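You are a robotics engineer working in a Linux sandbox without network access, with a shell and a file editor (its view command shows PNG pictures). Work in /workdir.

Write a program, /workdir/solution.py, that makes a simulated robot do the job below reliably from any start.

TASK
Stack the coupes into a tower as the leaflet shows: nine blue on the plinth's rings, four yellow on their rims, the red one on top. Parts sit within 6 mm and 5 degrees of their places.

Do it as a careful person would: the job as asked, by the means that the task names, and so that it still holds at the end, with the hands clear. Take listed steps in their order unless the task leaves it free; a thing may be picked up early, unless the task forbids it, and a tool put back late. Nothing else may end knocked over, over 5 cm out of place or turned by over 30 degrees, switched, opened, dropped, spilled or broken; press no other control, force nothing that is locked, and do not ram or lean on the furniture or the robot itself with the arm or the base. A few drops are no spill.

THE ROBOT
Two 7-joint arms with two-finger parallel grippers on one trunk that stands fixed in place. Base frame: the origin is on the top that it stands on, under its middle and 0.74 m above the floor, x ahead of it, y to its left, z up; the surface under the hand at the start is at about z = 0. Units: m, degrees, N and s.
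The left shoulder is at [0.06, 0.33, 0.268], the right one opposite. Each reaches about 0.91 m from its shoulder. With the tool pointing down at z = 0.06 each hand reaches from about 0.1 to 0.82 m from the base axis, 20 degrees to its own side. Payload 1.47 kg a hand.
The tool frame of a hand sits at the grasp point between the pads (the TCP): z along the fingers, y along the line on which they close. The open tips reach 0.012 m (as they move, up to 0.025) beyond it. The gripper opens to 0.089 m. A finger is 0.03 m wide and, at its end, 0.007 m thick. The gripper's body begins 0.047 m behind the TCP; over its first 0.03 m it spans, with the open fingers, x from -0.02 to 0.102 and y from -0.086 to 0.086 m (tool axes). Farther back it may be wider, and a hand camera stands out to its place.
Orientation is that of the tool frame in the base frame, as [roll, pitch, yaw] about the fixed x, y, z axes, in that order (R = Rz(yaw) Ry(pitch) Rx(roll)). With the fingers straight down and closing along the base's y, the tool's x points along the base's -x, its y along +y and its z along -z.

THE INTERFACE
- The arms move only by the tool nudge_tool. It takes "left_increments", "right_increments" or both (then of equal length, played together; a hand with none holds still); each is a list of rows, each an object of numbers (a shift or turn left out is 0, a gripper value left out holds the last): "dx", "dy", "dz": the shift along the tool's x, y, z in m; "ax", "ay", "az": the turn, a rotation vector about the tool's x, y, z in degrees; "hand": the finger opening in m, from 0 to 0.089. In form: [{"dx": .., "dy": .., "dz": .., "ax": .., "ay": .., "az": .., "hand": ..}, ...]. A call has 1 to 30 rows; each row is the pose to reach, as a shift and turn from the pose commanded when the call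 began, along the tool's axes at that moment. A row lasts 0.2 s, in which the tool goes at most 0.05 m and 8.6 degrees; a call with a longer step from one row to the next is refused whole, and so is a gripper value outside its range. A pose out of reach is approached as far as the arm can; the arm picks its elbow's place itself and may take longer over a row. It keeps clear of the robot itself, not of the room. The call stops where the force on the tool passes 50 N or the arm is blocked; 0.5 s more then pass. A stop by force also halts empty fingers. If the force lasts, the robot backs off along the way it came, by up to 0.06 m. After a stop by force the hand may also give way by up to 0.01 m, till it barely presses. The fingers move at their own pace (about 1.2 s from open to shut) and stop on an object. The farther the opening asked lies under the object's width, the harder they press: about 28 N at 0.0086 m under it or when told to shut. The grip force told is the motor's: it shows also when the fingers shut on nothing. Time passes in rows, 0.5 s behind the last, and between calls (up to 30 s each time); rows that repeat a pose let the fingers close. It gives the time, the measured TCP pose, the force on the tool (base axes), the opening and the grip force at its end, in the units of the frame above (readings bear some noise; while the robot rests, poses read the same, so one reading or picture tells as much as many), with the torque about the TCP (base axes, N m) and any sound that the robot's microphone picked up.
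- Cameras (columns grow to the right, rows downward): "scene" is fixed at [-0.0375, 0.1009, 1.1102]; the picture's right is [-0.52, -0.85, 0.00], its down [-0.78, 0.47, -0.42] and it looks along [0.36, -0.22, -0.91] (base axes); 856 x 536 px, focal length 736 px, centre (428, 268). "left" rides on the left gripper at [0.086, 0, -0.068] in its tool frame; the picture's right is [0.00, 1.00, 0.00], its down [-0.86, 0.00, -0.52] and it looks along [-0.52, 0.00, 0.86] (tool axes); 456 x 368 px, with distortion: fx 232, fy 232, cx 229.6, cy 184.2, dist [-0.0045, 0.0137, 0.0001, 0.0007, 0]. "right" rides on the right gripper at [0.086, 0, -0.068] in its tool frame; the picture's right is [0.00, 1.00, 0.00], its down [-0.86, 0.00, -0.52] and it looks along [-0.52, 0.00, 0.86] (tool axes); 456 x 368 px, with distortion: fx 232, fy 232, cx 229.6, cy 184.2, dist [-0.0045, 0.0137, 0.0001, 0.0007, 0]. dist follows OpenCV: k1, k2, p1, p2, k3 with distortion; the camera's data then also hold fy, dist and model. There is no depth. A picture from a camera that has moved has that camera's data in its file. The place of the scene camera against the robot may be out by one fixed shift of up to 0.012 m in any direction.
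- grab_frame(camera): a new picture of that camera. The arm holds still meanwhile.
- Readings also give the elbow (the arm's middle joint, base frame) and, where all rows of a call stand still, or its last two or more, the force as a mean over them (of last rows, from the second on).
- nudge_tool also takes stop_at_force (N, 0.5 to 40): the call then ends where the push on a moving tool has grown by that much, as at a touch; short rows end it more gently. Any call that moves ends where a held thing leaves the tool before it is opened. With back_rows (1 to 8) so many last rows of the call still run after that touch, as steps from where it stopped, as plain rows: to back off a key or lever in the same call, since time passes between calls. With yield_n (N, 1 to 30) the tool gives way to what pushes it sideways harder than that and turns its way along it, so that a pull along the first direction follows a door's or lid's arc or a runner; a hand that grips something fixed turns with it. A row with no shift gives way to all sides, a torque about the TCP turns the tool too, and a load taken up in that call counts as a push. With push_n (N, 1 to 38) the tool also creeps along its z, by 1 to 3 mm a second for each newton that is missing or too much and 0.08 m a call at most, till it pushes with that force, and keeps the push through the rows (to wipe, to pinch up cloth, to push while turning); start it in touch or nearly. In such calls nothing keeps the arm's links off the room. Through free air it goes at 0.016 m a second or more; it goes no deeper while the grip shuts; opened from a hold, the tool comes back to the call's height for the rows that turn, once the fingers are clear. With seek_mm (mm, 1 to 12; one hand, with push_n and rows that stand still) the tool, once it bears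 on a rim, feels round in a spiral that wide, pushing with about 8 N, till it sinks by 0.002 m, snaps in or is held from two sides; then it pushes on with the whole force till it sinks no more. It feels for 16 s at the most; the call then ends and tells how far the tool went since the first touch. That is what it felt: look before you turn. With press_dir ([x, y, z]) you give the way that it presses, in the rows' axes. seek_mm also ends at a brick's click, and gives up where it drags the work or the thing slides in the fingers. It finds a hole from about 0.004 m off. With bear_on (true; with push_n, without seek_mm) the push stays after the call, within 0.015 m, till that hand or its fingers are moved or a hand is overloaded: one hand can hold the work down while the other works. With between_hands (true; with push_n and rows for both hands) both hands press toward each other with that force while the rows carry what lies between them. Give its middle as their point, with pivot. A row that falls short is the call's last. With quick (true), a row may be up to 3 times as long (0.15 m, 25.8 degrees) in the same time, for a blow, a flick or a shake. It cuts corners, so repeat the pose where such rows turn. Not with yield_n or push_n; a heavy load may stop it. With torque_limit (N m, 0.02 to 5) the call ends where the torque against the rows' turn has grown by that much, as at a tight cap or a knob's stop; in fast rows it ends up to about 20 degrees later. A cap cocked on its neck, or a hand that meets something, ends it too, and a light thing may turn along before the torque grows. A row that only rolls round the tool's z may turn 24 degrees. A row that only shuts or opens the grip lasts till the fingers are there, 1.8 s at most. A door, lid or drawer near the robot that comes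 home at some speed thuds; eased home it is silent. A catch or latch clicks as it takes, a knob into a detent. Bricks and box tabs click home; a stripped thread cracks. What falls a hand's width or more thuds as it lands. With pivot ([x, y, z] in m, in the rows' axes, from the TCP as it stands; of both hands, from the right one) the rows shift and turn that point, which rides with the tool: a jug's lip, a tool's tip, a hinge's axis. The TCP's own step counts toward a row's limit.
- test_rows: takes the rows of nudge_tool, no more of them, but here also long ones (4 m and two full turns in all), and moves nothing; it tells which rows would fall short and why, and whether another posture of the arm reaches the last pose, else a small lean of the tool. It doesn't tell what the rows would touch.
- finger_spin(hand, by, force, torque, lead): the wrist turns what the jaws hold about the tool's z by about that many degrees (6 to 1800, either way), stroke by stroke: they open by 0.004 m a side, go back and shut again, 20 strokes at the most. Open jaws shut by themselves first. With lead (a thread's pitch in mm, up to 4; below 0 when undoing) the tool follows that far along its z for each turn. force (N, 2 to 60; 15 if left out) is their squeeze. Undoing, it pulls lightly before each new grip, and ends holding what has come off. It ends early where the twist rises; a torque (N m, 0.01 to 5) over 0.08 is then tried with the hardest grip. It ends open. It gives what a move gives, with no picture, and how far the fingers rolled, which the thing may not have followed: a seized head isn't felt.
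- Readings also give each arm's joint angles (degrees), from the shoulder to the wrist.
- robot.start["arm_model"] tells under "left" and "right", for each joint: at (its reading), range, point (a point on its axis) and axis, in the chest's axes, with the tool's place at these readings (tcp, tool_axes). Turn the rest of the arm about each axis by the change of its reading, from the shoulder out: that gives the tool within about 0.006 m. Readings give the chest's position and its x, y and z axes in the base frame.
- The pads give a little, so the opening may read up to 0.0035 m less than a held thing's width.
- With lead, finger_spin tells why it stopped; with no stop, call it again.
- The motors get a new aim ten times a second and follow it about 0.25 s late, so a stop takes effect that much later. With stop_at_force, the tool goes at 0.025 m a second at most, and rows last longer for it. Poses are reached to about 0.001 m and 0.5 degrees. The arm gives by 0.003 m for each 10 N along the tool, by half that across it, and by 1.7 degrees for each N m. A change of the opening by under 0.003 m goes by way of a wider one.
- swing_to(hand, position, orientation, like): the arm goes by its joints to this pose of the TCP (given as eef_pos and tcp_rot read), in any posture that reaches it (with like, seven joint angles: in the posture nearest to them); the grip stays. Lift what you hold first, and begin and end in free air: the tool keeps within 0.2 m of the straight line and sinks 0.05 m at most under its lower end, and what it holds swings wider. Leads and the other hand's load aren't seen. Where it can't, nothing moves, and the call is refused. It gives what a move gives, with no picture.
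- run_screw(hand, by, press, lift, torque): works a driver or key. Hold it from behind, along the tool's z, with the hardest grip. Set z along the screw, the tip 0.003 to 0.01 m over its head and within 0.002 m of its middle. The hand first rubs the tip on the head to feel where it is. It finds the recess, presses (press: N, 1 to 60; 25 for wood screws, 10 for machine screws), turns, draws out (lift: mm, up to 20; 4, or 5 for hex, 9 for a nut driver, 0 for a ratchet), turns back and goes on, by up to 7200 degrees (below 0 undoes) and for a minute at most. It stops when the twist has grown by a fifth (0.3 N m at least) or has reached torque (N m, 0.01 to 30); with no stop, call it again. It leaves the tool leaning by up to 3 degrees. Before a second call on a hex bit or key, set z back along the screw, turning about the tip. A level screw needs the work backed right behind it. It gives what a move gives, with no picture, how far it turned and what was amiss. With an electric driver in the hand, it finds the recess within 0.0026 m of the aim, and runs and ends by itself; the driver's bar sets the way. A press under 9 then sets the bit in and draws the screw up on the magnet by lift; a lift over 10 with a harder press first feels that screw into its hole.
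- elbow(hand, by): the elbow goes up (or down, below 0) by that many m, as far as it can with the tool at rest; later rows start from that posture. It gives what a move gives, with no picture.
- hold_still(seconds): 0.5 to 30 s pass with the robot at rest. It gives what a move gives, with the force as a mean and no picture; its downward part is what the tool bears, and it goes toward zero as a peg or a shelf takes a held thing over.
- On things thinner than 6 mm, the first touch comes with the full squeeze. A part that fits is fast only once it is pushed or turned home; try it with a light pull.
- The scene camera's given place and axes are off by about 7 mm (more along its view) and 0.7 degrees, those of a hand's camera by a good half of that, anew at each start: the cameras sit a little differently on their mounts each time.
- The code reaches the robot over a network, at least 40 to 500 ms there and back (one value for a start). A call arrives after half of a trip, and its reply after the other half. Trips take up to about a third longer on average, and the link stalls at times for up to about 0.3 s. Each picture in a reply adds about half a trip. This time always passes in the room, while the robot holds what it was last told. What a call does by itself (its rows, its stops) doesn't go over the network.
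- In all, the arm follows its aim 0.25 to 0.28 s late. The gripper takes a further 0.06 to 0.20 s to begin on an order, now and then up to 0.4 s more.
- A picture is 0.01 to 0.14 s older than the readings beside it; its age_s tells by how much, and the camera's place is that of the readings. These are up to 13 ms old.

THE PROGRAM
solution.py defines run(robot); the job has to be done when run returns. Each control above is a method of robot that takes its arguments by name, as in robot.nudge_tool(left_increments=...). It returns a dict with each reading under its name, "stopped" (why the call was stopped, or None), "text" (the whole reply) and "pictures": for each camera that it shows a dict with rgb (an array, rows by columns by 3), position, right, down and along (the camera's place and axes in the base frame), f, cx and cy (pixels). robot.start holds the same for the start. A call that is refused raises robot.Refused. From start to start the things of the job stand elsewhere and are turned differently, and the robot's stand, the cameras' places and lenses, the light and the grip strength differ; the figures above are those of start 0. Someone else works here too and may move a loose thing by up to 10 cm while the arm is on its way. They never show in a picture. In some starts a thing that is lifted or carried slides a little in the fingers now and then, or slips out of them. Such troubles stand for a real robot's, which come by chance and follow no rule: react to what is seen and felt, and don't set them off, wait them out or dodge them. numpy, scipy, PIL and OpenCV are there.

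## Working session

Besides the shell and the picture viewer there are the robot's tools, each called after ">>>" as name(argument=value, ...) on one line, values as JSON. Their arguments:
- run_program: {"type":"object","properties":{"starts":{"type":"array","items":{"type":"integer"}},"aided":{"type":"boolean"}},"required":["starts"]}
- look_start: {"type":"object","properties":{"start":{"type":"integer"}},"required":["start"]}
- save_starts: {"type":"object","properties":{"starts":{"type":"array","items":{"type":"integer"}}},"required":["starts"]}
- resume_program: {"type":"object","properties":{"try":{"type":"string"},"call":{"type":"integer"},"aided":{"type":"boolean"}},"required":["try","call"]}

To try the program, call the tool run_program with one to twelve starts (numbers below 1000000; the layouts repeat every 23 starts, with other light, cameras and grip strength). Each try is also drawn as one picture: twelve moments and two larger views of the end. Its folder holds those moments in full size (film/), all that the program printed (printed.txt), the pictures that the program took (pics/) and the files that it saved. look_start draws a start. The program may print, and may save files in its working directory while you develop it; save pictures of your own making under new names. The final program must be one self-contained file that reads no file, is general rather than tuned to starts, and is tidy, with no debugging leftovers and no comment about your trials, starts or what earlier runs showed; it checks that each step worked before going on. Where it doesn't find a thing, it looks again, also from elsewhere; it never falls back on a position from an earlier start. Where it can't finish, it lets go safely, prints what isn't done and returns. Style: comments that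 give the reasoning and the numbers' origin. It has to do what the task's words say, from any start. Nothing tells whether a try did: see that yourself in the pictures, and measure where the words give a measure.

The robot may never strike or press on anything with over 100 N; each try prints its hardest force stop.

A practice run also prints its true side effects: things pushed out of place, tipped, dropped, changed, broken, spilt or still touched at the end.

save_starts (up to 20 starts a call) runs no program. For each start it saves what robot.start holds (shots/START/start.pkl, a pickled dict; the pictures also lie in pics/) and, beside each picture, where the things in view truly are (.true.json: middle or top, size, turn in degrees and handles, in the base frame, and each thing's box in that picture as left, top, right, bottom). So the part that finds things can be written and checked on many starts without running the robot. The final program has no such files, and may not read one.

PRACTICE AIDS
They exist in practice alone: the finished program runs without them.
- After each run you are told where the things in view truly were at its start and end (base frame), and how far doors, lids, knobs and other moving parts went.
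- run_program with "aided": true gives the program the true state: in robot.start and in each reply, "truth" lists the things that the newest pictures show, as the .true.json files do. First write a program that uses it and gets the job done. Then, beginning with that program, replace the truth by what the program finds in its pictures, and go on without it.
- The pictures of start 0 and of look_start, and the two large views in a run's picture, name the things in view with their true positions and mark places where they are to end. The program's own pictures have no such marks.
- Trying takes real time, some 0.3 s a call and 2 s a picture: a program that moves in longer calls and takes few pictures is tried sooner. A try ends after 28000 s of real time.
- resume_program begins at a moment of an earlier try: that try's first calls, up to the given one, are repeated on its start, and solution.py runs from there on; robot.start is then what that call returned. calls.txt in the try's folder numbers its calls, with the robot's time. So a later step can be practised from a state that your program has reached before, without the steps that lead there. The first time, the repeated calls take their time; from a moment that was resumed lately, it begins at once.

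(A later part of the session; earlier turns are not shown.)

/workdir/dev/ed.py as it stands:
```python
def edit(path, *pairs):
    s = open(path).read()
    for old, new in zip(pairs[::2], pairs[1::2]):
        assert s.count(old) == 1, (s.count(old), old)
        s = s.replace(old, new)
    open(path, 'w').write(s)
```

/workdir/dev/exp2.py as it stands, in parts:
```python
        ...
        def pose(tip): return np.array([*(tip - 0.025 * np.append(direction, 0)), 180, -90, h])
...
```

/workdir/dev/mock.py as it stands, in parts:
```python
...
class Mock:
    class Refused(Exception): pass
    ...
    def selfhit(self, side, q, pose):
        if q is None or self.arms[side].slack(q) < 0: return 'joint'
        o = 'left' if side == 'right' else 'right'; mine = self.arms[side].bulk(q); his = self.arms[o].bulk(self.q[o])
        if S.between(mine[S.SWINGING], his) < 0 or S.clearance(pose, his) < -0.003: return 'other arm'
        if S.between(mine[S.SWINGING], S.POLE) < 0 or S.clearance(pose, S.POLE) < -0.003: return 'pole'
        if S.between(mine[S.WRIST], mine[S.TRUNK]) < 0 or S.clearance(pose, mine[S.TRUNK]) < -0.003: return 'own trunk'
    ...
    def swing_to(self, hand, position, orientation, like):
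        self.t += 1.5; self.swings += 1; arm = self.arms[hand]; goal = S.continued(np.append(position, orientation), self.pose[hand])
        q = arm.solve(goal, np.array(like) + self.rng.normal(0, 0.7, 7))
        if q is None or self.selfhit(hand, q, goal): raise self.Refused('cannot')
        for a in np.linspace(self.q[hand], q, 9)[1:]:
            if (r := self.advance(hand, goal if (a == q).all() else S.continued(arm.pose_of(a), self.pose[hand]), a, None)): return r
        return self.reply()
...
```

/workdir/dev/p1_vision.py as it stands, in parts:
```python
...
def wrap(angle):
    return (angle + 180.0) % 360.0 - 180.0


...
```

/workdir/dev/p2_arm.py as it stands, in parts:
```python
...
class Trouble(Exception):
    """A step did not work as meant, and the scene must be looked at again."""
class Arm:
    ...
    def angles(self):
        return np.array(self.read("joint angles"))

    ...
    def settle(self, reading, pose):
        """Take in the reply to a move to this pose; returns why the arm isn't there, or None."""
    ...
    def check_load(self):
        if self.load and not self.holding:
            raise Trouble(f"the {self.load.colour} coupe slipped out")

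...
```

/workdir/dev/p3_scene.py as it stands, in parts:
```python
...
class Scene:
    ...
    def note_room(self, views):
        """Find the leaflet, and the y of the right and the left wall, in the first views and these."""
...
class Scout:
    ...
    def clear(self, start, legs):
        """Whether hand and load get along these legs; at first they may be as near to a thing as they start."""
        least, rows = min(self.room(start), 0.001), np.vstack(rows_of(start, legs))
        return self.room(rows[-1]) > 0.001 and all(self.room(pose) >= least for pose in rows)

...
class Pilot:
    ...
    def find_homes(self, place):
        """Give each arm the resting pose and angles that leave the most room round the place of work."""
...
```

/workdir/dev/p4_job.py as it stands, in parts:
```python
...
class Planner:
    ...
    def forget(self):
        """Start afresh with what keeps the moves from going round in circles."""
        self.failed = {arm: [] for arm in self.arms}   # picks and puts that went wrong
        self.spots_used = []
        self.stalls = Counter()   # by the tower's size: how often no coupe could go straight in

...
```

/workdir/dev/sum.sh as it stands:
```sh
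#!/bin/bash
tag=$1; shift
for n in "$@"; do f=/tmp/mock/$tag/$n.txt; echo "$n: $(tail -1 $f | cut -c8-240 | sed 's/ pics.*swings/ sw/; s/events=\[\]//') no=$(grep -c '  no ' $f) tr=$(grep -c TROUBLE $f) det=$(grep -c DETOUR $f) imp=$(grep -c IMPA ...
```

```bash
cd /workdir/dev; sed -n 380,724p p4_job.py
```

```text
        for arm in self.arms:
            self.pilot.draw_in(arm)
        scene.plinth = self.find_plinth(views)

        def take(fresh):
            views.extend(fresh)
            sightings.extend((view, plinth) for view in fresh if (plinth := plinth_in(view)) is not None)
            scene.note_room(views)

        for height, arm in product((0.22, 0.27), self.arms):
            if sum(view.camera == arm.side for view, _ in sightings) < 2:
                self.pilot.find_homes(scene.plinth)
                take(self.circle_plinth(arm, height))
        if not sightings:
            raise Trouble("the plinth's rings were not seen well enough")
        # With both arms parked, the scene camera sees the plinth, and the hands the table's sides.
        self.park_all()
        take([scene.look(arm) for arm in (None, *self.arms)])
        plinth, mounts, error = calibrate(sightings)
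        # Views that belong together fit to about 0.2 mm.
        if error > 0.6:
            raise Trouble("the views of the plinth's rings don't agree")
        scene.plinth = plinth
        scene.mounts.update(mounts)
        for view in views:
            view.remount(scene.mounts[view.camera])
        scene.note_room(views)
        self.pilot.find_homes(plinth)
        for view in views:
            if view.camera != "scene":
                scene.note_coupes(view)
        self.planner = Planner(self.arms, scene, self.pilot)
        dbg(f"plinth at {scene.plinth.round(4)}, rings fit to {error:.2f} mm; leaflet at {scene.leaflet.round(3)}; middle {scene.walls.mean():.3f}", {c: (m * (1000, 1000, 1000, 57, 57, 57)).round(1).tolist() for c, m in mounts.items()})  #D

    def views_of(self, place, twists):
        """Views of a place, one by one as far as they can be had, from the sides that the twists give."""
        tops = [coupe.sole[2] + HEIGHT for coupe in self.scene.tower() if spacing(coupe.sole, place) < 0.3]
        z = max(0.25, max(tops, default=0) + 0.085)
        arms = sorted(self.arms, key=lambda arm: (arm.reach(place) < 0.1,
                                                  arm.reach(place) + 0.1 * (arm in self.pilot.at_home)))
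        for arm, twist in product(arms, twists):
            yaw = arm.bearing(place) + twist
            # The camera looks back under the hand, so the hand goes beyond the place.
            if any(self.pilot.go(arm, np.array([*(place + beyond * unit(yaw)), z, 180, 0, yaw]))
                   for beyond in (0.08, 0.16, 0.24, 0.0)):
                yield self.scene.look(arm)

    def examine(self, place):
        """Look at a place from more sides, till a missing coupe is found or none shows there; returns the views."""
        scene, views, missing = self.scene, [], len(self.scene.missing())
        for view in islice(self.views_of(place, (-50, 50, 0, -110, 110)), 4):
            views.append(view)
            scene.note_coupes(view)
            if len(views) > 1:
                scene.note_strays(views, place)
            showing = any(spacing(hint, place) < 0.12 for view in views for hint in scene.hints(view))
            if len(scene.missing()) < missing or (len(views) > 1 and not showing):
                break
        return views

    def search(self):
        """Look for the missing coupes: where they went missing, wherever their colour shows, and all over the table."""
        scene, empty = self.scene, []
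        lookouts = [(arm, (x, scene.walls.mean() + aside * arm.outward), twist * arm.outward)
                    for arm, (x, aside, twist) in product(self.arms, LOOKOUTS)]
        lookouts.sort(key=lambda lookout: lookout[0] in self.pilot.at_home)
        # The scene camera is coarse, and an arm or the furniture may hide anything from it. So
        # it only tells the hands where to look.
        views, leads = [scene.look()], scene.leads[:2]
        while missing := len(scene.missing()):
            hints = chain(leads, *map(scene.hints, views[::-1]))
            hint = next((hint for hint in hints if all(spacing(hint, place) > 0.1 for place in empty)), None)
            if hint is not None and len(empty) < 8:
                dbg("  hint", hint.round(3), scene.missing())  #D
                leads = [lead for lead in leads if lead is not hint]
                views += self.examine(hint)
                if len(scene.missing()) >= missing:
                    empty.append(hint)
            elif lookouts:
                arm, place, twist = lookouts.pop(0)
                if self.pilot.go(arm, arm.pose_at((*place, 0.34), twist)):
                    views.append(scene.look(arm))
                    scene.note_coupes(views[-1])
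            else:
                break
        scene.leads, self.unfound = [], len(scene.missing())
        dbg("searched; missing", scene.missing(), len(scene.loose))  #D

    def inspect(self):
        """Look at the tower from all round; if something is amiss, look again once that is sorted out."""
        views = self.views_of(self.scene.plinth[:2], (-120, -40, 40, 120))
        self.in_doubt = bool(self.scene.tower()) and not self.scene.note_tower(list(islice(views, 4)))

    # ------------------------------------------------------------ handling a coupe

    def last_look(self, arm, coupe, pose):
        """Go to a pose over a coupe; returns the coupe as it is seen from there."""
        scene = self.scene
        if not self.pilot.go(arm, pose):
            raise Trouble(f"the {arm.side} hand has no way to the {coupe.colour} coupe")
        # Any coupe may have been moved while the arm was on its way.
        view = scene.look(arm)
        seen, share = scene.resting(view, coupe, reaches=(0.014, 0.008, 0.004, 0.002))
        scene.lose(coupe)
        if share >= 0.5:
            scene.loose.append(seen)
        scene.note_coupes(view)
        if share < 0.5:
            raise Trouble(f"the {coupe.colour} coupe is not where it was seen")
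        scene.loose = [other for other in scene.loose if np.linalg.norm(other.along(0.04) - seen.along(0.04)) > 0.04]
        scene.loose.append(seen)
        if len(scene.missing()) > self.unfound:
            raise Trouble("another coupe is not where it was seen")
        return seen

    def fetch(self, move):
        """Go to a coupe, take a last look, and grip it; returns the way on to its place."""
        arm, scene, coupe = move.arm, self.scene, move.coupe
        seen = self.last_look(arm, coupe, over(move.pick))
        yaw = move.pick[5] + wrap(heading(seen.axis) - heading(coupe.axis)) * coupe.lying
        move = move._replace(coupe=seen, pick=self.planner.grip(seen, move.pick[4], yaw))
        ways = self.planner.ways(move, parked=False)
        if not ways:
            raise Trouble(f"the {coupe.colour} coupe can't be got as planned")
        self.pilot.follow(arm, ways[0].steps)
        scene.lose(seen)
        if foot := by_foot(move.pick, seen):
            arm.set_gap(AJAR)
        if arm.feel_to(move.pick, force=4):
            raise Trouble("the fingers met something on their way down")
        gap = arm.set_gap(0.0 if foot else SHUT)
        dbg("pick", arm.side, coupe.colour, seen.sole.round(4), "moved", ((seen.sole - coupe.sole) * 1000).round(1), "gap", gap, arm.read("grip_force"), "twist", round(arm.twist(move.pick)), "pitch", move.pick[4])  #D
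        if not arm.holding or abs(gap - (FOOT_THICKNESS if foot else 2 * BOWL_RADIUS)) > 0.006:
            raise Trouble("the fingers did not close on the coupe")
        arm.held = seen
        return ways[1]

    def measure_held(self, arm, view, rests_at=None):
        """Update the held coupe's pose from a view; returns whether its outline was found.

        Between the pads it can slide and swing, but hardly go sideways.
        """
        guess, across = arm.held, axes_of(arm.pose).apply([0, 1.0, 0])
        if rests_at is not None:
            guess.sole[2] = rests_at
        swing = guess.axes.apply(across, inverse=True)[:2]
        freedom = np.array([(*np.cross(across, (0, 0, 0.005)), 0, 0), (*across * 0.002, 0, 0),
                            (0, 0, 0.005 if rests_at is None else 0.0003, 0, 0),
                            (0, 0, 0, *swing * 6), (0, 0, 0, -swing[1] * 0.5, swing[0] * 0.5)])
        view, best = self.scene.apart(view, guess), (guess, 0.0)
        for slid, swung in ((0, 0), (-2.5, 0), (2, 0), (0, -2), (0, 2), (0, -4), (0, 4)):
            coupe, share = fit_coupe([view], guess.moved(slid * freedom[2] + swung * freedom[3]), freedom,
                                     reaches=(0.009, 0.005, 0.003, 0.002))
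            # A bowl alone fits at any tilt, so a swing needs more of the outline to be believed.
            share -= 0.3 * (coupe.axis @ guess.axis < np.cos(np.radians(6)))
            if share > best[1] and np.linalg.norm(coupe.along(GRIP_HEIGHT) - guess.along(GRIP_HEIGHT)) < 0.024:
                best = (coupe, share)
            if best[1] > 0.7:
                break
        dbg("  held", ((best[0].sole - guess.sole) * 1000).round(1), "tilt %.1f" % best[0].tilt, round(best[1], 2), "gap", arm.read("finger_gap"))  #D
        if best[1] > 0.4:
            arm.held = best[0]
        return best[1] > 0.4

    def lower(self, arm, sole):
        """Lower the held coupe till it touches down on a sole's place."""
        goal = set_down(arm.pose, arm.held, sole)
        # On its side, the foot sinks 4 mm under the bowl's middle, and its height is seen less well.
        under = 0.016 if sole[2] == BOWL_RADIUS else 0.006
        touched = (arm.feel_to(raised(goal, 0.005), force=3)
                   or arm.feel_to(raised(goal, -under), force=2, fine=under + 0.005))
        dbg("  down", touched, ((arm.held.sole - sole) * 1000).round(1))  #D
        if not touched or arm.held.sole[2] - sole[2] > 0.008:
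            raise Trouble("the coupe did not touch down where it should")

    def look_ahead(self, move):
        """From the entry: measure the coupe in the hand, and make sure that its place is as it was."""
        arm, scene = move.arm, self.scene
        view = scene.look(arm)
        self.measure_held(arm, view)
        scene.note_coupes(view)
        if move.slot and not scene.tower():
            plinth, agreeing = follow_plinth(view.without(bodies(scene.held())), scene.plinth)
            dbg("  plinth", agreeing, ((plinth - scene.plinth) * (1000, 1000, 1, 1000)).round(1))  #D
            if agreeing < 20 or spacing(plinth, scene.plinth) > 0.003:
                self.planner = None
                raise Trouble("the plinth is not where it was")

    def deliver(self, move, way):
        """Carry the held coupe to its place, set it down by touch, let go and look at it."""
        arm, scene, sole = move.arm, self.scene, move.sole
        self.pilot.follow(arm, way.steps[:-1])
        if arm.feel_to(way.steps[-1], force=3):
            raise Trouble("the coupe met something on its way down")
        self.look_ahead(move)
        goal = set_down(arm.pose, arm.held, sole)
        near = shifted(goal, (*(arm.pose - move.put)[:2] / 5, 0.009))
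        if not self.pilot.passable(arm, [near, goal]):
            dbg("  impassable", arm.pose.round(3), goal.round(3), move.put.round(3), *Scout.why)  #D
            raise Trouble("there is no room for the coupe as it is held now")
        if arm.feel_to(near, force=3):
            raise Trouble("the coupe met something on its way in")
        self.lower(arm, sole)
        for _ in range(2 if move.slot else 0):
            if (not self.measure_held(arm, scene.look(arm), rests_at=sole[2])
                    or (spacing(arm.held.sole, sole) < CLOSE_ENOUGH / 2 and arm.held.tilt < 3)):
                break
            arm.move(raised(arm.pose, 0.005), raised(set_down(arm.pose, arm.held, sole), 0.008))
            self.lower(arm, sole)
        arm.let_go()
        scene.leads.insert(0, sole[:2])
        if not move.slot:
            self.planner.spots_used.append(sole)
        arm.move(backed(arm.pose, arm.pose[2] + 0.045), step=0.025)
        if sole[2] == BOWL_RADIUS:
            # On its side it rolls a little way, so it counts as missing till a search has found it.
            return
        seen, share = scene.resting(scene.look(arm), Coupe(move.coupe.colour, sole))
        dbg(f"{move.slot}: off by {((seen.sole - sole) * 1000).round(1)} mm", round(share, 2), arm.side, arm.reading["t"], sole.round(4))  #D
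        if share < 0.4:
            raise Trouble("the coupe is not where it was let go")
        if move.slot and np.linalg.norm(seen.sole - sole) < CLOSE_ENOUGH:
            move.slot.coupe, self.impasses = seen, 0
            # Each level gets a look before anything is built on it.
            self.in_doubt |= all(gap.level != move.slot.level for gap in scene.gaps())
        else:
            scene.loose.append(seen)

    def carry_out(self, move):
        arm, failed = move.arm, self.planner.failed[move.arm]
        try:
            if arm.load:
                self.pilot.make_way_for(arm)
                ways = self.planner.ways(move, parked=False)
                if not ways:
                    raise Trouble("there is no way to set the coupe down")
            self.deliver(move, ways[1] if arm.load else self.fetch(move))
        except self.mishaps:
            # The next try must differ, unless the coupe just slipped out.
            if arm.holding or not arm.load:
                failed.append(move.put if arm.load else move.pick)
            raise

    # ------------------------------------------------------------ the whole

    def park_all(self):
        # One arm may have to wait till the other is out of its way.
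        for arm in self.arms * 2:
            self.pilot.park(arm)

    def recover(self):
        """After trouble: get the hands clear, and find out what they hold."""
        # A coupe that has fallen rolls for up to three seconds.
        reading = self.robot.hold_still(seconds=3)
        for arm in self.arms:
            arm.settle(reading, arm.pose)
            if arm.load and arm.holding:
                arm.move(raised(arm.pose, 0.015))
                self.measure_held(arm, self.scene.look(arm))
                continue
            if arm.load:
                self.scene.leads.insert(0, arm.pose[:2])
            if arm.load or arm.read("finger_gap") < OPEN - 0.005:
                arm.let_go()
            if arm.pose[2] < LOW + hand_depth(arm.pose) - 0.01:
                arm.move(over(arm.pose), step=0.025)
        # What fell, or was met, may have upset the tower.
        self.in_doubt |= len(self.scene.missing()) > self.unfound

    def loosen(self):
        """No move was found: change what may stand in the way; returns whether anything is left to try."""
        self.impasses += 1
        blockers = [slot for slot in self.scene.slots if slot.coupe
                    and (self.planner.littered() or any(self.planner.precedes(gap, slot) for gap in self.scene.gaps()))]
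        dbg("IMPASSE", self.impasses, [(c.colour, c.sole.round(3), round(c.tilt)) for c in self.scene.loose], [str(s) for s in self.planner.next_slots()], self.scene.missing())  #D
        if self.impasses > 1 and blockers and not self.scene.missing():
            # The fingers don't fit into a hole in the tower, or round a coupe that lies against
            # it. So the tower comes down, from where it ended, till they do.
            self.scene.vacate(max(blockers, key=lambda slot: (slot.level, slot.cell @ self.planner.front)))
        elif self.impasses > 2:
            return False
        for coupe in filter(lambda coupe: coupe.fallen, self.scene.loose):
            # It may have been seen wrongly, or have rolled on since.
            self.scene.lose(coupe)
        self.planner.forget()
        self.unfound = 0
        self.park_all()
        return True

    def step(self):
        """Do what is most urgent; returns whether there is more to do."""
        scene = self.scene
        self.unfound = min(self.unfound, len(scene.missing()))
        if not self.planner:
            self.survey()
        elif len(scene.missing()) > self.unfound and not scene.held():
            self.search()
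        elif self.in_doubt and not scene.held():
            self.inspect()
        elif not scene.gaps():
            return False
        elif move := self.planner.choose():
            self.carry_out(move)
        else:
            return self.loosen()
        return True

    def finish(self):
        """Set down what is still in a hand, right where it is, take the hands away and tell what isn't done."""
        for arm in self.arms:
            if arm.load:
                with suppress(*self.mishaps):
                    arm.feel_to(raised(arm.pose, -arm.held.bottom - 0.005), force=2)
                with suppress(*self.mishaps):
                    arm.let_go()
                    arm.move(backed(arm.pose, arm.pose[2] + 0.06), step=0.025)
        with suppress(*self.mishaps):
            self.park_all()
        gaps = self.scene.gaps()
        print("Not done: " + ", ".join(map(str, gaps)) + "." if gaps else "The tower stands.")

    def build(self):
        # Fourteen coupes take some 20 steps, and a mishap 3 to 5 more.
        in_a_row = 0
        for _ in range(90):
            try:
                if in_a_row:
                    self.recover()
                if not self.step():
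                    break
                in_a_row = 0
            except self.mishaps as trouble:
                print(f"Trouble: {trouble}.")
                dbg("TROUBLE", trouble, *(arm.pose.round(3) for arm in self.arms if arm not in self.pilot.at_home), "" if isinstance(trouble, Trouble) else __import__("traceback").format_exc())  #D
                in_a_row += 1
                if in_a_row > 7:
                    break


def run(robot):
    job = Job(robot)
    try:
        job.build()
    finally:
        job.finish()
```

```bash
cd /workdir/dev; cat p2_arm.py
```

```text
# ---------------------------------------------------------------- the robot's shape
# A tool pose is [x, y, z, roll, pitch, yaw] as the robot reads it, with roll near 180 and the
# yaw (the heading of the camera's side) not wrapped. A pitch above 0 lowers the camera.
# A ball is [x, y, z, radius].

# Open, the fingers clear a bowl by 7 mm and its neighbours in the tower by 6 mm. Shut is far
# enough under a bowl's width for the full grip force. Ajar, one fits between foot and bowl.
OPEN, SHUT, AJAR = 0.070, 0.040, 0.024
ORIGIN = np.zeros(6)

# The links, measured to about 0.01 by aiming one hand at the other arm with test_rows. Each
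# runs between two marks on the chain floor (0), shoulder, upper arm's end, elbow, forearm's
# start, wrist, last motor, flange, TCP (8), and lies inward of it along a joint's axis.
LINKS = (  # from, to, joint, inward, radius
    (0.15, 1.00, 1, 0.000, 0.065), (1.00, 1.36, 1, 0.076, 0.064), (1.30, 1.75, 3, 0.015, 0.058),
    (1.82, 3.00, 3, 0.028, 0.062), (3.00, 4.25, 3, -0.065, 0.058), (4.00, 4.50, 3, 0.000, 0.058),
    (4.70, 5.00, 5, -0.045, 0.055), (5.00, 6.80, 5, 0.000, 0.057), (7.20, 7.70, 5, 0.000, 0.105))
BEADS = np.array([(mark, *link[2:]) for link in LINKS for mark in np.linspace(*link[:2], 4)])
TRUNK, SWINGING, WRIST = slice(0, 8), slice(4, 32), slice(24, 32)

# The camera pole between the arms, measured the same way; it leans back.
POLE = np.array([(0, 0, 0, 0.056), (0, 0, 0.07, 0.038)]
                + [(0.03 - 0.31 * z, 0, z, 0.038) for z in np.arange(0.11, 0.7, 0.04)])


def axes_of(pose):
    return Rotation.from_euler("xyz", pose[3:], degrees=True)


def continued(pose, before):
    """The same pose, with its angles within half a turn of those before."""
    return np.append(pose[:3], before[3:] + wrap(pose[3:] - before[3:]))


def shifted(pose, by):
    return pose + np.pad(by, (0, 6 - len(by)))


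def raised(pose, by):
    return shifted(pose, (0, 0, by))


def backed(pose, z):
    """The pose drawn back along its fingers, but at 45 degrees or steeper, to the height z."""
    fingers = axes_of(pose).apply([0, 0, 1.0])
    sideways = fingers[:2] / max(-fingers[2], np.linalg.norm(fingers[:2]))
    return shifted(pose, np.append(-sideways, 1) * (z - pose[2]))


def hand_boxes(gap):
    """[box, (low, high), xyz] in tool axes: fingers, their links, housing and camera."""
    # The tips swing on an arc: 0.012 beyond the TCP when open, 0.025 when shut.
    pad, tip = gap / 2, 0.012 + 0.013 * np.sqrt(max(1 - (gap / 0.089) ** 2, 0))
    return np.array([
        [(-0.015, pad, tip - 0.042), (0.015, pad + 0.012, tip)],
        [(-0.015, -pad - 0.012, tip - 0.042), (0.015, -pad, tip)],
        [(-0.020, pad, -0.09), (0.020, pad + 0.042, tip - 0.042)],
        [(-0.020, -pad - 0.042, -0.09), (0.020, -pad, tip - 0.042)],
        [(-0.020, -0.040, -0.09), (0.020, 0.040, -0.047)],
        [(-0.052, -0.070, -0.15), (0.052, 0.070, -0.075)],
        [(0.040, -0.022, -0.15), (0.104, 0.022, -0.047)]])


def hand_corners(pose, gap=OPEN):
    """[box, corner, xyz] in the base frame."""
    picks = np.indices((2, 2, 2)).reshape(3, -1).T
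    return pose[:3] + hand_boxes(gap)[:, picks, np.arange(3)] @ axes_of(pose).as_matrix().T


def hand_depth(pose):
    """How far the hand reaches under its TCP."""
    return pose[2] - hand_corners(pose)[..., 2].min()


def clearance(pose, things, boxes=hand_boxes(OPEN)):
    """The least distance, up to 0.05, between the open hand and these points or balls."""
    local, radii = (things[:, :3] - pose[:3]) @ axes_of(pose).as_matrix(), things[:, 3:].sum(1)
    near = (np.abs(local - (0.03, 0, -0.065)) < np.add.outer(radii, (0.125, 0.14, 0.14))).all(1)
    outside = np.maximum(np.maximum(boxes[:, 0] - local[near, None], local[near, None] - boxes[:, 1]), 0)
    return (np.linalg.norm(outside, axis=-1) - radii[near, None]).min(initial=0.05)


def carried(coupe, start, goal):
    """Where a coupe in the hand gets to when the tool goes from one pose to another."""
    turn = axes_of(goal) * axes_of(start).inv()
    return Coupe(coupe.colour, goal[:3] + turn.apply(coupe.sole - start[:3]), turn * coupe.axes)


def between(balls, things):
    """The least distance between balls and other balls or points."""
    return (cdist(balls[:, :3], things[:, :3]) - balls[:, 3:] - things[:, 3:].sum(1)).min(initial=1.0)


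# ---------------------------------------------------------------- paths

def eased(poses, step):
    """Row poses along a path, a step or 8.3 degrees (8.6 may be) apart at most, with gentler
    first and last rows so that the arm settles."""
    change = np.diff(poses, axis=0)
    rows = np.maximum(np.linalg.norm(change[:, :3], axis=1) / step, np.abs(change[:, 3:]).sum(1) / 8.3)
    along = np.append(0, np.cumsum(rows + 1e-6))
    speeds = np.ones(int(np.ceil(along[-1] + 1.6)))
    speeds[0] *= 0.5
    speeds[-2:] *= (0.65, 0.25)
    marks = np.cumsum(speeds) / speeds.sum() * along[-1]
    return np.stack([np.interp(marks, along, column) for column in poses.T], 1)


def rows_of(start, legs, step=0.04):
    """The row poses of each leg, which is a pose or a run of poses."""
    runs = []
    for leg in legs:
        runs.append(eased(np.vstack([start, leg]), step))
        start = runs[-1][-1]
    return runs


def route(start, goal, keep_off):
    """A smooth way over the table that shuns (points, radius, weight) zones where it can."""
    cell = 0.015
    grid = table_grid(cell)
    cost = np.ones(grid.shape[:2])
    for points, radius, weight in keep_off:
        if len(points):
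            cost += weight * np.maximum(1 - KDTree(np.asarray(points)[:, :2]).query(grid)[0] / radius, 0)
    node = np.arange(cost.size).reshape(cost.shape)
    here = node[2:-2, 2:-2].ravel()
    hops = [(i, j) for i in range(-2, 3) for j in range(-2, 3) if np.gcd(i, j) == 1]
    there = np.concatenate([here + i * cost.shape[1] + j for i, j in hops])
    lengths = np.repeat([np.hypot(*hop) for hop in hops], len(here))
    here = np.tile(here, len(hops))
    graph = coo_matrix((lengths * (cost.flat[here] + cost.flat[there]), (here, there)), (cost.size,) * 2)
    first, last = (node[2:-2, 2:-2].flat[spacing(grid[2:-2, 2:-2], end).argmin()] for end in (start, goal))
    before = dijkstra(graph.tocsr(), indices=first, return_predecessors=True)[1]
    nodes = [last]
    while nodes[-1] != first:
        nodes.append(before[nodes[-1]])
    way = np.vstack([start[:2], grid.reshape(-1, 2)[nodes[-2:0:-1]], goal[:2]])
    for _ in range(4):
        way[1:-1] = (way[:-2] + 2 * way[1:-1] + way[2:]) / 4
    return way


# ---------------------------------------------------------------- an arm

class Trouble(Exception):
    """A step did not work as meant, and the scene must be looked at again."""


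class Arm:
    """One arm: its model, its commanded pose, its latest readings and its moves."""

    def __init__(self, robot, side):
        self.robot, self.side, self.reading = robot, side, robot.start
        self.model = {name: np.array(values) for name, values in robot.start["arm_model"][side].items()}
        self.joints = np.vstack([self.model["point"], self.model["tcp"]]) + robot.start["chest position"]
        self.base = self.joints[0, :2]
        self.outward = np.sign(self.base[1])
        # The last joint reads about the tool's yaw less the arm's own heading (the right
        # arm is mirrored), which tells on what side of its end stop the wrist is.
        self.pose = self.pose_at(self.read("eef_pos"), self.outward * self.angles[6])
        self.pose = self.measured()
        self.load = None
        self.gap = OPEN   # the opening last asked for
        self.wary = 0     # so many more calls go by feel, after the arm has bumped into something

    def read(self, name):
        return self.reading[f"{self.side}_{name}"]

    @property
    def angles(self):
        return np.array(self.read("joint angles"))

    @property
    def holding(self):
        """Empty fingers go to the opening asked for; even a foot's disc keeps them 4 mm from it."""
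        return self.read("grip_force") > 8 and self.read("finger_gap") > self.gap + 0.002

    @property
    def held(self):
        """The coupe in the hand, where it is now. The load is that coupe in the tool's frame."""
        return self.load and carried(self.load, ORIGIN, self.pose)

    @held.setter
    def held(self, coupe):
        self.load = coupe and carried(coupe, self.pose, ORIGIN)

    def measured(self):
        return continued(np.append(self.read("eef_pos"), self.read("tcp_rot")), self.pose)

    def reach(self, place):
        return spacing(place, self.base)

    def bearing(self, place):
        return heading((np.asarray(place)[..., :2] - self.base).T)

    def pose_at(self, place, twist=0.0, pitch=0.0):
        """The tool pointing down at a place. With no twist the camera is on the far side."""
        return np.array([*place, 180.0, pitch, self.bearing(place) + twist])

    def twist(self, pose):
        return pose[5] - self.bearing(pose)

    # ------------------------------------------------------------ the model

    def skeleton(self, angles):
        """The joints' points (the TCP last) and axes, and the tool's axes, at these angles."""
        turn, points, axes = np.eye(3), [self.joints[0]], []
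        for axis, change, link in zip(self.model["axis"], np.radians(angles - self.model["at"]),
                                      np.diff(self.joints, axis=0)):
            axes.append(turn @ axis)
            turn = turn @ cv2.Rodrigues(change * axis)[0]
            points.append(points[-1] + turn @ link)
        return np.array(points), np.array(axes), turn @ self.model["tool_axes"].T

    def pose_of(self, angles):
        points, _, tool = self.skeleton(angles)
        return np.append(points[-1], Rotation.from_matrix(tool).as_euler("xyz", degrees=True))

    def bulk(self, angles):
        """The balls that hold the arm and its hand."""
        points, axes, _ = self.skeleton(angles)
        forearm, motor = (points[i] + axes[i] * ((points[i - 1] - points[i]) @ axes[i]) for i in (4, 6))
        marks = np.array([points[0] * (1, 1, 0), *points[1:4], forearm, points[4], motor, *points[6:]])
        middles = np.maximum(1 - np.abs(BEADS[:, :1] - np.arange(len(marks))), 0) @ marks
        return np.hstack([middles - self.outward * BEADS[:, 2:3] * axes[BEADS[:, 1].astype(int)], BEADS[:, 3:]])

    def slack(self, angles):
        """How far the joints are from their nearest end stop."""
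        return min((angles - self.model["range"][:, 0]).min(), (self.model["range"][:, 1] - angles).min())

    def solve(self, pose, angles, swivel=None):
        """The joint angles for a pose, or None; swivel holds the third joint at that angle.

        The least change of the angles, which this finds, is also the robot's choice as long
        as that keeps it clear of itself: the elbows agree to about 5 mm.
        """
        goal, free = axes_of(pose).as_matrix(), (np.arange(7) != 2) | (swivel is None)
        if swivel is not None:
            angles = angles + (swivel - angles[2]) * np.array([-1, 0, 1, 0, 0, 0, 0])
        for _ in range(15):
            points, axes, tool = self.skeleton(angles)
            error = np.append(pose[:3] - points[-1], 0.3 * cv2.Rodrigues(goal @ tool.T)[0])
            if np.abs(error).max() < 0.001:
                return angles
            jacobian = np.hstack([np.cross(axes, points[-1] - points[:-1]), 0.3 * axes]).T * free
            step = np.degrees(jacobian.T @ np.linalg.solve(jacobian @ jacobian.T + 1e-5 * np.eye(6), error))
            angles = angles + step / max(np.abs(step).max() / 25, 1)
        return None

    def posture(self, pose, swivel=0.0):
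        """The angles for a pose with the elbow on top, or None."""
        guess = np.array([-self.outward * self.bearing(pose), -10, 0, 130, 0, 60, self.outward * self.twist(pose)])
        return self.solve(pose, guess, swivel)

    # ------------------------------------------------------------ moves

    def rows(self, poses):
        back, turn, rows = axes_of(self.pose).inv(), np.zeros(3), []
        for pose in poses:
            # Past half a turn, the rotation vector must go on growing and not flip.
            short = (back * axes_of(pose)).as_rotvec(degrees=True)
            long = short * (1 - 360 / (np.linalg.norm(short) + 1e-9))
            turn = min(short, long, key=lambda vector: np.linalg.norm(vector - turn))
            rows.append(dict(zip(("dx", "dy", "dz", "ax", "ay", "az"),
                                 back.apply(pose[:3] - self.pose[:3]).tolist() + turn.tolist())))
        return rows

    def can_follow(self, legs):
        """Ask the robot whether the arm gets along these legs, clear of the robot itself."""
        runs = rows_of(self.pose, legs)
        # It takes 30 rows: thin each leg evenly but keep its end.
        stride = int(np.ceil(sum(map(len, runs)) / (30 - len(runs))))
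        rows = self.rows(np.vstack([poses[::-stride][::-1] for poses in runs]))
        reply = self.robot.test_rows(**{f"{self.side}_increments": rows})
        if "every row is in reach" not in reply["text"]: dbg("   TEST_ROWS:", reply["text"][:200])  #D
        return "every row is in reach" in reply["text"]

    def settle(self, reading, pose):
        """Take in the reply to a move to this pose; returns why the arm isn't there, or None."""
        self.reading, self.pose = reading, np.array(pose)
        error = self.measured() - self.pose
        short = np.abs(error[:3]).max() > 0.006 or np.abs(error[3:]).max() > 3
        stopped = reading["stopped"] or ("it fell short" if short else None)
        # Rows count from the commanded pose, which only the noisy readings tell: trust them
        # fully after a stop, otherwise just enough to keep from drifting.
        self.pose += error * (1.0 if stopped else 0.2)
        return stopped

    def check_load(self):
        if self.load and not self.holding:
            raise Trouble(f"the {self.load.colour} coupe slipped out")

    def send(self, poses, gap=None, **options):
        """Run one call through these poses; returns why it stopped early, or None."""
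        rows = self.rows(poses)
        if gap is not None:
            rows[0]["hand"] = self.gap = gap
        stopped = self.settle(self.robot.nudge_tool(**{f"{self.side}_increments": rows}, **options), poses[-1])
        self.check_load()
        return stopped

    def move(self, *legs, step=0.04, gap=None):
        """Go along each leg, easing to rest between legs."""
        calls = []
        for poses in rows_of(self.pose, legs, step):
            if calls and len(calls[-1]) + len(poses) <= 30:
                calls[-1] = np.vstack([calls[-1], poses])
            else:
                calls += [poses[i:i + 30] for i in range(0, len(poses), 30)]
        for poses in calls:
            stopped = self.send(poses, gap, **{"stop_at_force": 8} if self.wary else {})
            gap, self.wary = None, 5 if "force" in (stopped or "") else max(self.wary - 1, 0)
            if stopped:
                raise Trouble(f"the {self.side} arm stopped: {stopped}")

    def feel_to(self, pose, force, fine=0.0):
        """Go straight to a pose unless something is touched; the last `fine` m go at 5 mm/s."""
        # A row goes 4.5 mm, about as far as a guarded move gets in its time, or turns 4.5 degrees.
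        length = max(np.linalg.norm(pose[:3] - self.pose[:3]), np.abs(pose[3:] - self.pose[3:]).sum() / 1000, 1e-9)
        fine = min(fine, length)
        marks = np.append(np.linspace(0, length - fine, int((length - fine) / 0.0045) + 2)[1:],
                          np.linspace(length - fine, length, int(fine / 0.001) + 1)[1:])
        poses = [self.pose + (pose - self.pose) * mark / length for mark in marks]
        return any(self.send(poses[i:i + 30], stop_at_force=force) for i in range(0, len(poses), 30))

    def set_gap(self, gap):
        self.send([self.pose], gap)
        return self.read("finger_gap")

    def let_go(self):
        self.load = None
        self.set_gap(min(self.read("finger_gap") + AJAR, OPEN))

    def swing(self, pose, angles):
        """Go by the joints to a pose, in about these angles."""
        stopped = self.settle(self.robot.swing_to(hand=self.side, position=pose[:3].tolist(), like=angles.tolist(),
                                                  orientation=wrap(pose[3:]).tolist()), pose)
        self.check_load()
        if stopped:
            raise Trouble(f"the {self.side} arm stopped: {stopped}")

    def swivel_to(self, swivel):
        """Swing the elbow round the resting tool, in steps so short that the tool hardly strays."""
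        for step in np.linspace(self.angles[2], swivel, int((abs(swivel - self.angles[2]) + 26) / 30) + 1)[1:]:
            angles = self.solve(self.pose, self.angles, step)
            if angles is None:
                raise Trouble(f"the {self.side} elbow can't swing round")
            self.swing(self.pose, angles)
```

```bash
cd /workdir; ls runs | grep 036; cat runs/036_start238/printed.txt | head -30; grep -n -i "swing" runs/036_start238/calls.txt | head -20; grep -n "def search_leaflet" -A32 dev/p1_vision.py
```

```text
036_start236
036_start237
036_start238
036_start239
036_start240
036_start241
036_start242
036_start243
036_start244
036_start245
036_start246
036_start247
Trouble: it found no way there; nothing moved.
The tower stands.
4:4 11.9 s swing_to
5:5 13.6 s swing_to
17:17 31.6 s swing_to
18:18 33.4 s swing_to
19:19 34.9 s swing_to
22:22 40.3 s swing_to
23:23 41.8 s swing_to
30:30 50.9 s swing_to
31:31 52.1 s swing_to
35:35 61.7 s swing_to
58:58 102.3 s swing_to
59:59 103.8 s swing_to
69:69 121.8 s swing_to
70:70 123.1 s swing_to
81:81 143.7 s swing_to
87:87 150.7 s swing_to
175:175 287.2 s swing_to
176:176 289.0 s swing_to
177:177 290.5 s swing_to
194:194 317.7 s swing_to
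328:def search_leaflet(views):
329-    """The leaflet whose print correlates best with the views: (correlation, leaflet)."""
330-    shades = np.array([["#+.".index(mark) for mark in row] for row in LEAFLET], float).ravel()
331-    row, column = np.indices((len(LEAFLET), len(LEAFLET[0]))).reshape(2, -1)
332-    across = ((len(LEAFLET[0]) - 1) / 2 - column) * LEAFLET_CELL
333-    up = (len(LEAFLET) - row) * LEAFLET_CELL
334-    blurred = [cv2.GaussianBlur(view.grey, (0, 0), view.focal[0] / 100) for view in views]
335-
336-    def scores(places, angle):
337-        points = leaflet_points(np.array([0, 0, angle]), across, up) + at_height(places, 0)[:, None]
338-        total, count = 0.0, 0.0
339-        for view, grey in zip(views, blurred):
340-            pixels = view.project(points)
341-            weight = view.sample(view.clear, pixels)
342-            seen = weight.sum(1, keepdims=True) + 1e-6
343-            a, b = (values - (weight * values).sum(1, keepdims=True) / seen
344-                    for values in (view.sample(grey, pixels), shades))
345-            sums = [(weight * product).sum(1) for product in (a * b, a * a, b * b)]
346-            total = total + seen[:, 0] * sums[0] / np.sqrt(sums[1] * sums[2] + 1e-6)
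347-            count = count + seen[:, 0]
348-        # A glimpse of a few cells can match anything, so it needs more to score.
349-        return total / (count + len(shades) / 2)
350-
351-    best = (0.0, np.array([0.55, 0.0, 0.0]))
352-    for span, step, angles in (((0.2, 0.5), 0.02, (0,)), ((0.04, 0.04), 0.008, range(-15, 16, 3))):
353-        offsets = np.meshgrid(*(np.arange(-reach, reach + step / 2, step) for reach in span))
354-        places = best[1][:2] + np.stack(offsets, -1).reshape(-1, 2)
355-        for angle in angles:
356-            score = scores(places, angle)
357-            if score.max() > best[0]:
358-                best = (score.max(), np.append(places[score.argmax()], angle))
359-    return best
360-
```

```bash
cd /workdir; awk '$2>490 && $2<560' runs/036_start238/calls.txt; ls runs/036_start238; grep -l "found no way" runs/*/printed.txt runs/*/dbg.txt 2>/dev/null
```

```text
300 491.5 s nudge_tool
301 492.6 s nudge_tool
302 494.4 s nudge_tool
303 494.5 s grab_frame
304 495.9 s nudge_tool
305 497.3 s nudge_tool
306 497.5 s grab_frame
307 499.4 s test_rows
308 500.6 s nudge_tool
309 501.9 s swing_to
310 503.1 s swing_to
311 504.4 s swing_to
312 504.6 s grab_frame
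313 505.7 s test_rows
314 506.7 s nudge_tool
315 510.4 s nudge_tool
316 511.9 s nudge_tool
317 512.0 s test_rows
318 513.3 s nudge_tool
319 514.4 s swing_to
320 515.7 s swing_to
321 519.5 s hold_still
322 520.5 s nudge_tool
323 520.6 s grab_frame
324 523.4 s swing_to
325 524.7 s swing_to
326 527.1 s nudge_tool
327 527.3 s grab_frame
328 528.9 s nudge_tool
329 530.0 s nudge_tool
330 532.0 s nudge_tool
331 533.3 s nudge_tool
332 534.7 s nudge_tool
333 534.9 s grab_frame
334 535.4 s test_rows
335 540.3 s nudge_tool
336 542.2 s swing_to
337 543.6 s swing_to
338 543.9 s test_rows
339 547.4 s nudge_tool
340 547.5 s grab_frame
341 551.5 s nudge_tool
342 553.0 s nudge_tool
343 554.2 s swing_to
344 555.5 s swing_to
345 555.6 s test_rows
calls.txt
film
film.png
pics
printed.txt
solution.py
runs/036_start238/printed.txt
```

```bash
cd /workdir/dev; cat all.sh; grep -n "def swing_to" -A32 mock.py; grep -n "environ" mock.py; cat ed.py; tail -40 mock.py
```

```text
#!/bin/bash
# usage: all.sh tag starts...
tag=$1; shift; mkdir -p /tmp/mock/$tag; cd /workdir/dev; cp ../solution.py /tmp/mock/$tag/solution.py
printf '%s\n' "$@" | SOL=/tmp/mock/$tag xargs -P 2 -I{} sh -c "timeout 900 python3 -u mock.py {} > /tmp/mock/$tag/{}.txt 2>&1"
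./sum.sh $tag "$@"
135:    def swing_to(self, hand, position, orientation, like):
136-        self.t += 1.5; self.swings += 1; arm = self.arms[hand]; goal = S.continued(np.append(position, orientation), self.pose[hand])
137-        q = arm.solve(goal, np.array(like) + self.rng.normal(0, 0.7, 7))
138-        if q is None or self.selfhit(hand, q, goal): raise self.Refused('cannot')
139-        for a in np.linspace(self.q[hand], q, 9)[1:]:
140-            if (r := self.advance(hand, goal if (a == q).all() else S.continued(arm.pose_of(a), self.pose[hand]), a, None)): return r
141-        return self.reply()
142-    def support(self, k):
143-        z = 0.012 if np.abs(S.turned(k.sole[:2] - self.plinth[:2], -self.plinth[2])).max() < 0.105 else 0
144-        if k.lying: return 0.012 * (np.abs(S.turned(k.shell()[:, :2] - self.plinth[:2], -self.plinth[2])).max(1)[k.shell()[:, 2] < k.shell()[:, 2].min() + 0.008] < 0.105).any()
145-        return max([z] + [o.sole[2] + 0.078 for o in self.coupes if o is not k and o.tilt < 5 and np.linalg.norm(o.sole[:2] - k.sole[:2]) < 0.05 and o.sole[2] + 0.06 < k.sole[2]])
146-    def lay(self, k):
147-        """Put it on its side somewhere near."""
148-        near = k.sole[:2].copy(); others = np.vstack([o.shell() for o in self.coupes if o is not k] + [S.leaflet_sheet(self.leaflet, 0.01)])
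149-        for n in range(1000):
150-            p = near + self.rng.normal(0, 0.08 + n / 2000, 2)
151-            k.axes = Rot.from_euler('yz', [86.7, self.rng.uniform(-180, 180)], degrees=True); k.sole = np.append(p, 0.024) - 0.039 * k.axis * (1, 1, 0)
152-            ends = np.array([k.along(0), k.along(0.078)])[:, :2]; off = np.abs(S.turned(ends - self.plinth[:2], -self.plinth[2])).max(1) - 0.105
153-            if off.max() < -0.003: k.sole[2] += 0.012
154-            elif off.min() < 0.03: continue
155-            if (0.0 < p[0] < self.leaflet[0] - 0.03 and abs(p[1] - self.mid) < 0.56 and min(np.linalg.norm(p - b) for b in ((.06, .33), (.06, -.33), (0, 0))) > 0.105
156-                and k.clearance(others) > 0.002): return
157-    def note(self, what):
158-        if what[:30] not in [e[:30] for e in self.events[-2:]]: self.events.append(what); print('  MOCK EVENT', what)
159-    def knock(self, kind):
160-        on = [k for k in self.coupes if k.sole[2] > 0.005 and k.tilt < 5 and k not in self.held.values()]
161-        top = [k for k in on if not any(np.linalg.norm(o.sole[:2] - k.sole[:2]) < 0.05 and o.sole[2] > k.sole[2] + 0.05 for o in on)]
162-        for _ in range(2 if kind == 'two' else 1):
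163-            if not top: return
164-            k = top.pop(self.rng.integers(len(top))); print('  MOCK knock', kind, k.colour, k.sole.round(3))
165-            if kind == 'shift':
166-                for _ in range(50):
167-                    p = k.sole + np.append(S.unit(self.rng.uniform(0, 360)) * self.rng.uniform(0.007, 0.012), 0)
4:sys.path.insert(0, os.environ.get('SOL', '/workdir'))
5:os.environ.setdefault('OMP_NUM_THREADS','1'); os.environ.setdefault('OPENBLAS_NUM_THREADS','1')
104:        if os.environ.get('PICS'): cv2.imwrite('/tmp/mock_%03d_%s.png' % (self.pics, cam), p['rgb'][..., ::-1])
258:    print('RESULT', os.environ.get('TAG', ''), n, m.verdict(), 'cpu %d' % (time.time() - t0), flush=True)
270:    k = eval(os.environ.get('OPT', '{}'))
def edit(path, *pairs):
    s = open(path).read()
    for old, new in zip(pairs[::2], pairs[1::2]):
        assert s.count(old) == 1, (s.count(old), old)
        s = s.replace(old, new)
    open(path, 'w').write(s)
        if h is not None:
            h.sole, h.axes = new.sole, new.axes; self.travel += np.linalg.norm(pose[:3] - self.pose[side][:3])
        self.pose[side], self.q[side] = pose, q
        if h is not None and self.carries in self.slips and self.travel > self.slip_at:
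            kind = self.slips.pop(self.carries); print('  MOCK slip', kind, h.sole.round(3))
            if kind == 'slide':
                ax = h.axes.apply(S.axes_of(pose).apply([0, 1, 0]), inverse=True); m = h.moved([0, 0, self.rng.uniform(-0.016, 0.007), *(ax[:2] * self.rng.uniform(-3, 3))]); h.sole, h.axes = m.sole, m.axes
            else:
                self.held[side] = None; self.gap[side] = 0.04 * (self.gap[side] > 0.04); self.force[side] = 0
                if kind == 'lie': self.lay(h)
                else:
                    self.coupes.remove(h); h.sole = self.free_place(h.sole[:2], 0.2); self.coupes.append(h); h.axes = Rot.identity()
                    if kind == 'flip': h.axes = Rot.from_euler('x', 180, degrees=True); h.sole[2] = 0.078
                if self.carries in self.knocks: self.knock(self.knocks.pop(self.carries))
                return self.reply('what the hand held has left it')
    def verdict(self):
        slots = [(0, c, 'blue') for c in S.RINGS] + [(1, c / 2, 'yellow') for c in S.RINGS if c.all()] + [(2, np.zeros(2), 'red')]
        errs = [min(np.linalg.norm(k.sole - S.at_height(S.on_plinth(self.plinth, c), 0.012 + 0.078 * l)) + (k.tilt > 5) for k in self.coupes if k.colour == col) for l, c, col in slots]
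        return '%s done=%d worst=%.1f carries=%d t=%d pics=%d tests=%d swings=%d events=%s' % ('OK ' if max(errs) < 0.006 and not self.events else 'BAD', sum(e < 0.006 for e in errs), max(errs) * 1000, self.carries, self.t, self.pics, self.tests, self.swings, self.events)

def one(n, **k):
    m = Mock(n, **k); t0 = time.time()
    S.Recorder.save = lambda self: None
    try: S.run(m)
    except Exception:
        import traceback; traceback.print_exc(file=sys.stdout); m.events.append('CRASH')
    print('RESULT', os.environ.get('TAG', ''), n, m.verdict(), 'cpu %d' % (time.time() - t0), flush=True)

def fuzz(seed):
    r = np.random.default_rng(seed); n = int(r.integers(63))
    slips = {int(c): str(r.choice(['lie', 'stand', 'flip', 'slide'], p=[.6, .1, .05, .25])) for c in r.integers(1, 20, r.integers(1, 5))}
    knocks = {c: str(r.choice(['shift', 'lie', 'two'])) for c in slips if r.random() < 0.25}
    k = dict(seed=seed, slips=slips, knocks=knocks, moves=[int(c) for c in r.integers(0, 15, r.integers(3))], jitter=int(r.random() < 0.5))
    if r.random() < 0.08: k['shove'] = tuple(r.uniform(-0.04, 0.04, 2).round(3).tolist())
    print('FUZZ', n, k); return n, k

if __name__ == '__main__':
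    if sys.argv[1][0] == 'f': n, k = fuzz(int(sys.argv[1][1:])); one(n, **k); sys.exit()
    k = eval(os.environ.get('OPT', '{}'))
    for n in sys.argv[1:]: one(int(n), **k)
```

```bash
cd /workdir/dev; mkdir -p v10; cp p[1-4]_*.py v10/
python3 - <<'E'
from ed import edit
edit('p2_arm.py',
'''        self.wary = 0     # so many more calls go by feel, after the arm has bumped into something
''','''        self.wary = 0     # so many more calls go by feel, after the arm has bumped into something
        self.refused = []   # joint angles to which the robot would not swing
''',
'''        """How far the joints are from their nearest end stop."""
        return min((angles - self.model["range"][:, 0]).min(), (self.model["range"][:, 1] - angles).min())
''','''        """How far the joints are from their nearest end stop, or from within 8 degrees of refused angles."""
        return min((angles - self.model["range"][:, 0]).min(), (self.model["range"][:, 1] - angles).min(),
                   *(np.abs(angles - refused).max() - 8 for refused in self.refused))
''',
'''        stopped = self.settle(self.robot.swing_to(hand=self.side, position=pose[:3].tolist(), like=angles.tolist(),
                                                  orientation=wrap(pose[3:]).tolist()), pose)
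        self.check_load()
''','''        try:
            reading = self.robot.swing_to(hand=self.side, position=pose[:3].tolist(), like=angles.tolist(),
                                          orientation=wrap(pose[3:]).tolist())
        except self.robot.Refused:
            # The robot knows its own shape better than the model here does, so later ways go round.
            self.refused.append(angles)
            raise
        stopped = self.settle(reading, pose)
        self.check_load()
''')
edit('p4_job.py',
'''        scene.note_room(views)
        self.pilot.find_homes(plinth)
''','''        scene.note_room(views)
        # The leaflet tells where the walls are. Its own print correlates by 0.6 or more.
        if scene.leaflet_match < 0.35:
            raise Trouble("the leaflet was not found")
        self.pilot.find_homes(plinth)
''',
'''        self.planner.forget()
        self.unfound = 0
''','''        for arm in self.arms:
            arm.refused.clear()
        self.planner.forget()
        self.unfound = 0
''')
edit('mock.py',
'''        if q is None or self.selfhit(hand, q, goal): raise self.Refused('cannot')
''','''        if q is None or self.selfhit(hand, q, goal): raise self.Refused('cannot')
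        if os.environ.get('REFUSE'):
            self.banned = getattr(self, 'banned', [])
            if self.rng.random() < float(os.environ['REFUSE']): self.banned.append((hand, np.array(like)))
            if any(h == hand and np.abs(b - like).max() < 5 for h, b in self.banned): print('  MOCK refuses', hand, np.round(like)); raise self.Refused('it found no way there')
''')
E
./mk.sh dbg.py; REFUSE=0.08 timeout 560 ./all.sh ref 3 8 11 20
```

```text
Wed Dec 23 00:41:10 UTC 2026
3:  3 OK  done=14 worst=0.3 carries=15 t=606 sw=30  cpu 45 no=0 tr=4 det=0 imp=0
8:  8 OK  done=14 worst=0.2 carries=16 t=573 sw=40  cpu 42 no=0 tr=0 det=2 imp=0
11:  11 OK  done=14 worst=0.3 carries=16 t=575 sw=36  cpu 40 no=0 tr=2 det=0 imp=0
20:  20 OK  done=14 worst=0.3 carries=15 t=554 sw=26  cpu 42 no=0 tr=4 det=0 imp=0
```

```bash
cd /workdir/dev; grep -h "MOCK refuses\|TROUBLE" /tmp/mock/ref/3.txt /tmp/mock/ref/20.txt | cut -c1-160; REFUSE=0.15 timeout 570 ./all.sh ref2 0 1 2 4 5 6 7 9 10 12 13 14
```

```text
  MOCK refuses right [-13. -25. -21. 117.  -9.  86.   9.]
[30] TROUBLE it found no way there [  0.336  -0.561   0.36  180.      0.    -40.   ] Traceback (most recent call last):
    if any(h == hand and np.abs(b - like).max() < 5 for h, b in self.banned): print('  MOCK refuses', hand, np.round(like)); raise self.Refused('it found no way
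  MOCK refuses right [ -3.  10.   0. 101.  -0.  69.  50.]
[70] TROUBLE it found no way there [  0.585  -0.355   0.25  180.      0.    -52.748] Traceback (most recent call last):
    if any(h == hand and np.abs(b - like).max() < 5 for h, b in self.banned): print('  MOCK refuses', hand, np.round(like)); raise self.Refused('it found no way
  MOCK refuses right [  71.  -45.    0.  151.    0.   75. -104.]
[260] TROUBLE it found no way there [  0.143  -0.089   0.25  180.      0.    175.101] Traceback (most recent call last):
    if any(h == hand and np.abs(b - like).max() < 5 for h, b in self.banned): print('  MOCK refuses', hand, np.round(like)); raise self.Refused('it found no way
  MOCK refuses right [ 44. -51. -50. 114. -37. 101.  38.]
[302] TROUBLE it found no way there [  0.336  -0.561   0.36  180.      0.    -40.   ] Traceback (most recent call last):
    if any(h == hand and np.abs(b - like).max() < 5 for h, b in self.banned): print('  MOCK refuses', hand, np.round(like)); raise self.Refused('it found no way
  MOCK refuses left [ 38. -22.  23. 138.   9.  62.  92.]
[6] TROUBLE it found no way there [  0.226   0.006   0.22  180.      0.     37.071] Traceback (most recent call last):
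    if any(h == hand and np.abs(b - like).max() < 5 for h, b in self.banned): print('  MOCK refuses', hand, np.round(like)); raise self.Refused('it found no way
  MOCK refuses right [ 50. -19.  25. 141.   9.  56.  38.]
[62] TROUBLE it found no way there [  0.147   0.027   0.187 180.      0.     31.005] Traceback (most recent call last):
    if any(h == hand and np.abs(b - like).max() < 5 for h, b in self.banned): print('  MOCK refuses', hand, np.round(like)); raise self.Refused('it found no way
  MOCK refuses left [  5. -19.  50. 136.  17.  57.  75.]
[166] TROUBLE it found no way there [  0.268  -0.003   0.187 180.      0.     31.005] Traceback (most recent call last):
    if any(h == hand and np.abs(b - like).max() < 5 for h, b in self.banned): print('  MOCK refuses', hand, np.round(like)); raise self.Refused('it found no way
  MOCK refuses left [-40. -23.   0. 117.  -0.  85.   0.]
[263] TROUBLE it found no way there [  0.336   0.562   0.36  180.      0.     40.   ] Traceback (most recent call last):
    if any(h == hand and np.abs(b - like).max() < 5 for h, b in self.banned): print('  MOCK refuses', hand, np.round(like)); raise self.Refused('it found no way
0:  0 OK  done=14 worst=0.3 carries=17 t=660 sw=53  cpu 65 no=32 tr=6 det=1 imp=0
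1:  1 OK  done=14 worst=0.3 carries=16 t=636 sw=45  cpu 56 no=6 tr=4 det=3 imp=0
2:  2 OK  done=14 worst=0.2 carries=17 t=638 sw=32  cpu 55 no=2 tr=3 det=0 imp=0
4:  4 OK  done=14 worst=0.3 carries=17 t=550 sw=14  cpu 50 no=2 tr=2 det=0 imp=0
5:  5 OK  done=14 worst=0.2 carries=18 t=779 sw=55  cpu 121 no=123 tr=12 det=3 imp=0
6:  6 OK  done=14 worst=0.3 carries=15 t=567 sw=20  cpu 46 no=0 tr=5 det=0 imp=0
7:  7 OK  done=14 worst=0.2 carries=16 t=532 sw=13  cpu 42 no=0 tr=1 det=0 imp=0
9:  9 OK  done=14 worst=0.3 carries=16 t=550 sw=15  cpu 46 no=0 tr=2 det=0 imp=0
10:  10 OK  done=14 worst=0.2 carries=15 t=545 sw=23  cpu 42 no=0 tr=5 det=1 imp=0
12:  12 OK  done=14 worst=0.3 carries=16 t=700 sw=58  cpu 61 no=3 tr=10 det=7 imp=0
13:  13 OK  done=14 worst=0.2 carries=18 t=698 sw=44  cpu 54 no=10 tr=4 det=6 imp=1
14:  14 OK  done=14 worst=0.4 carries=17 t=661 sw=28  cpu 36 no=4 tr=4 det=0 imp=0
```

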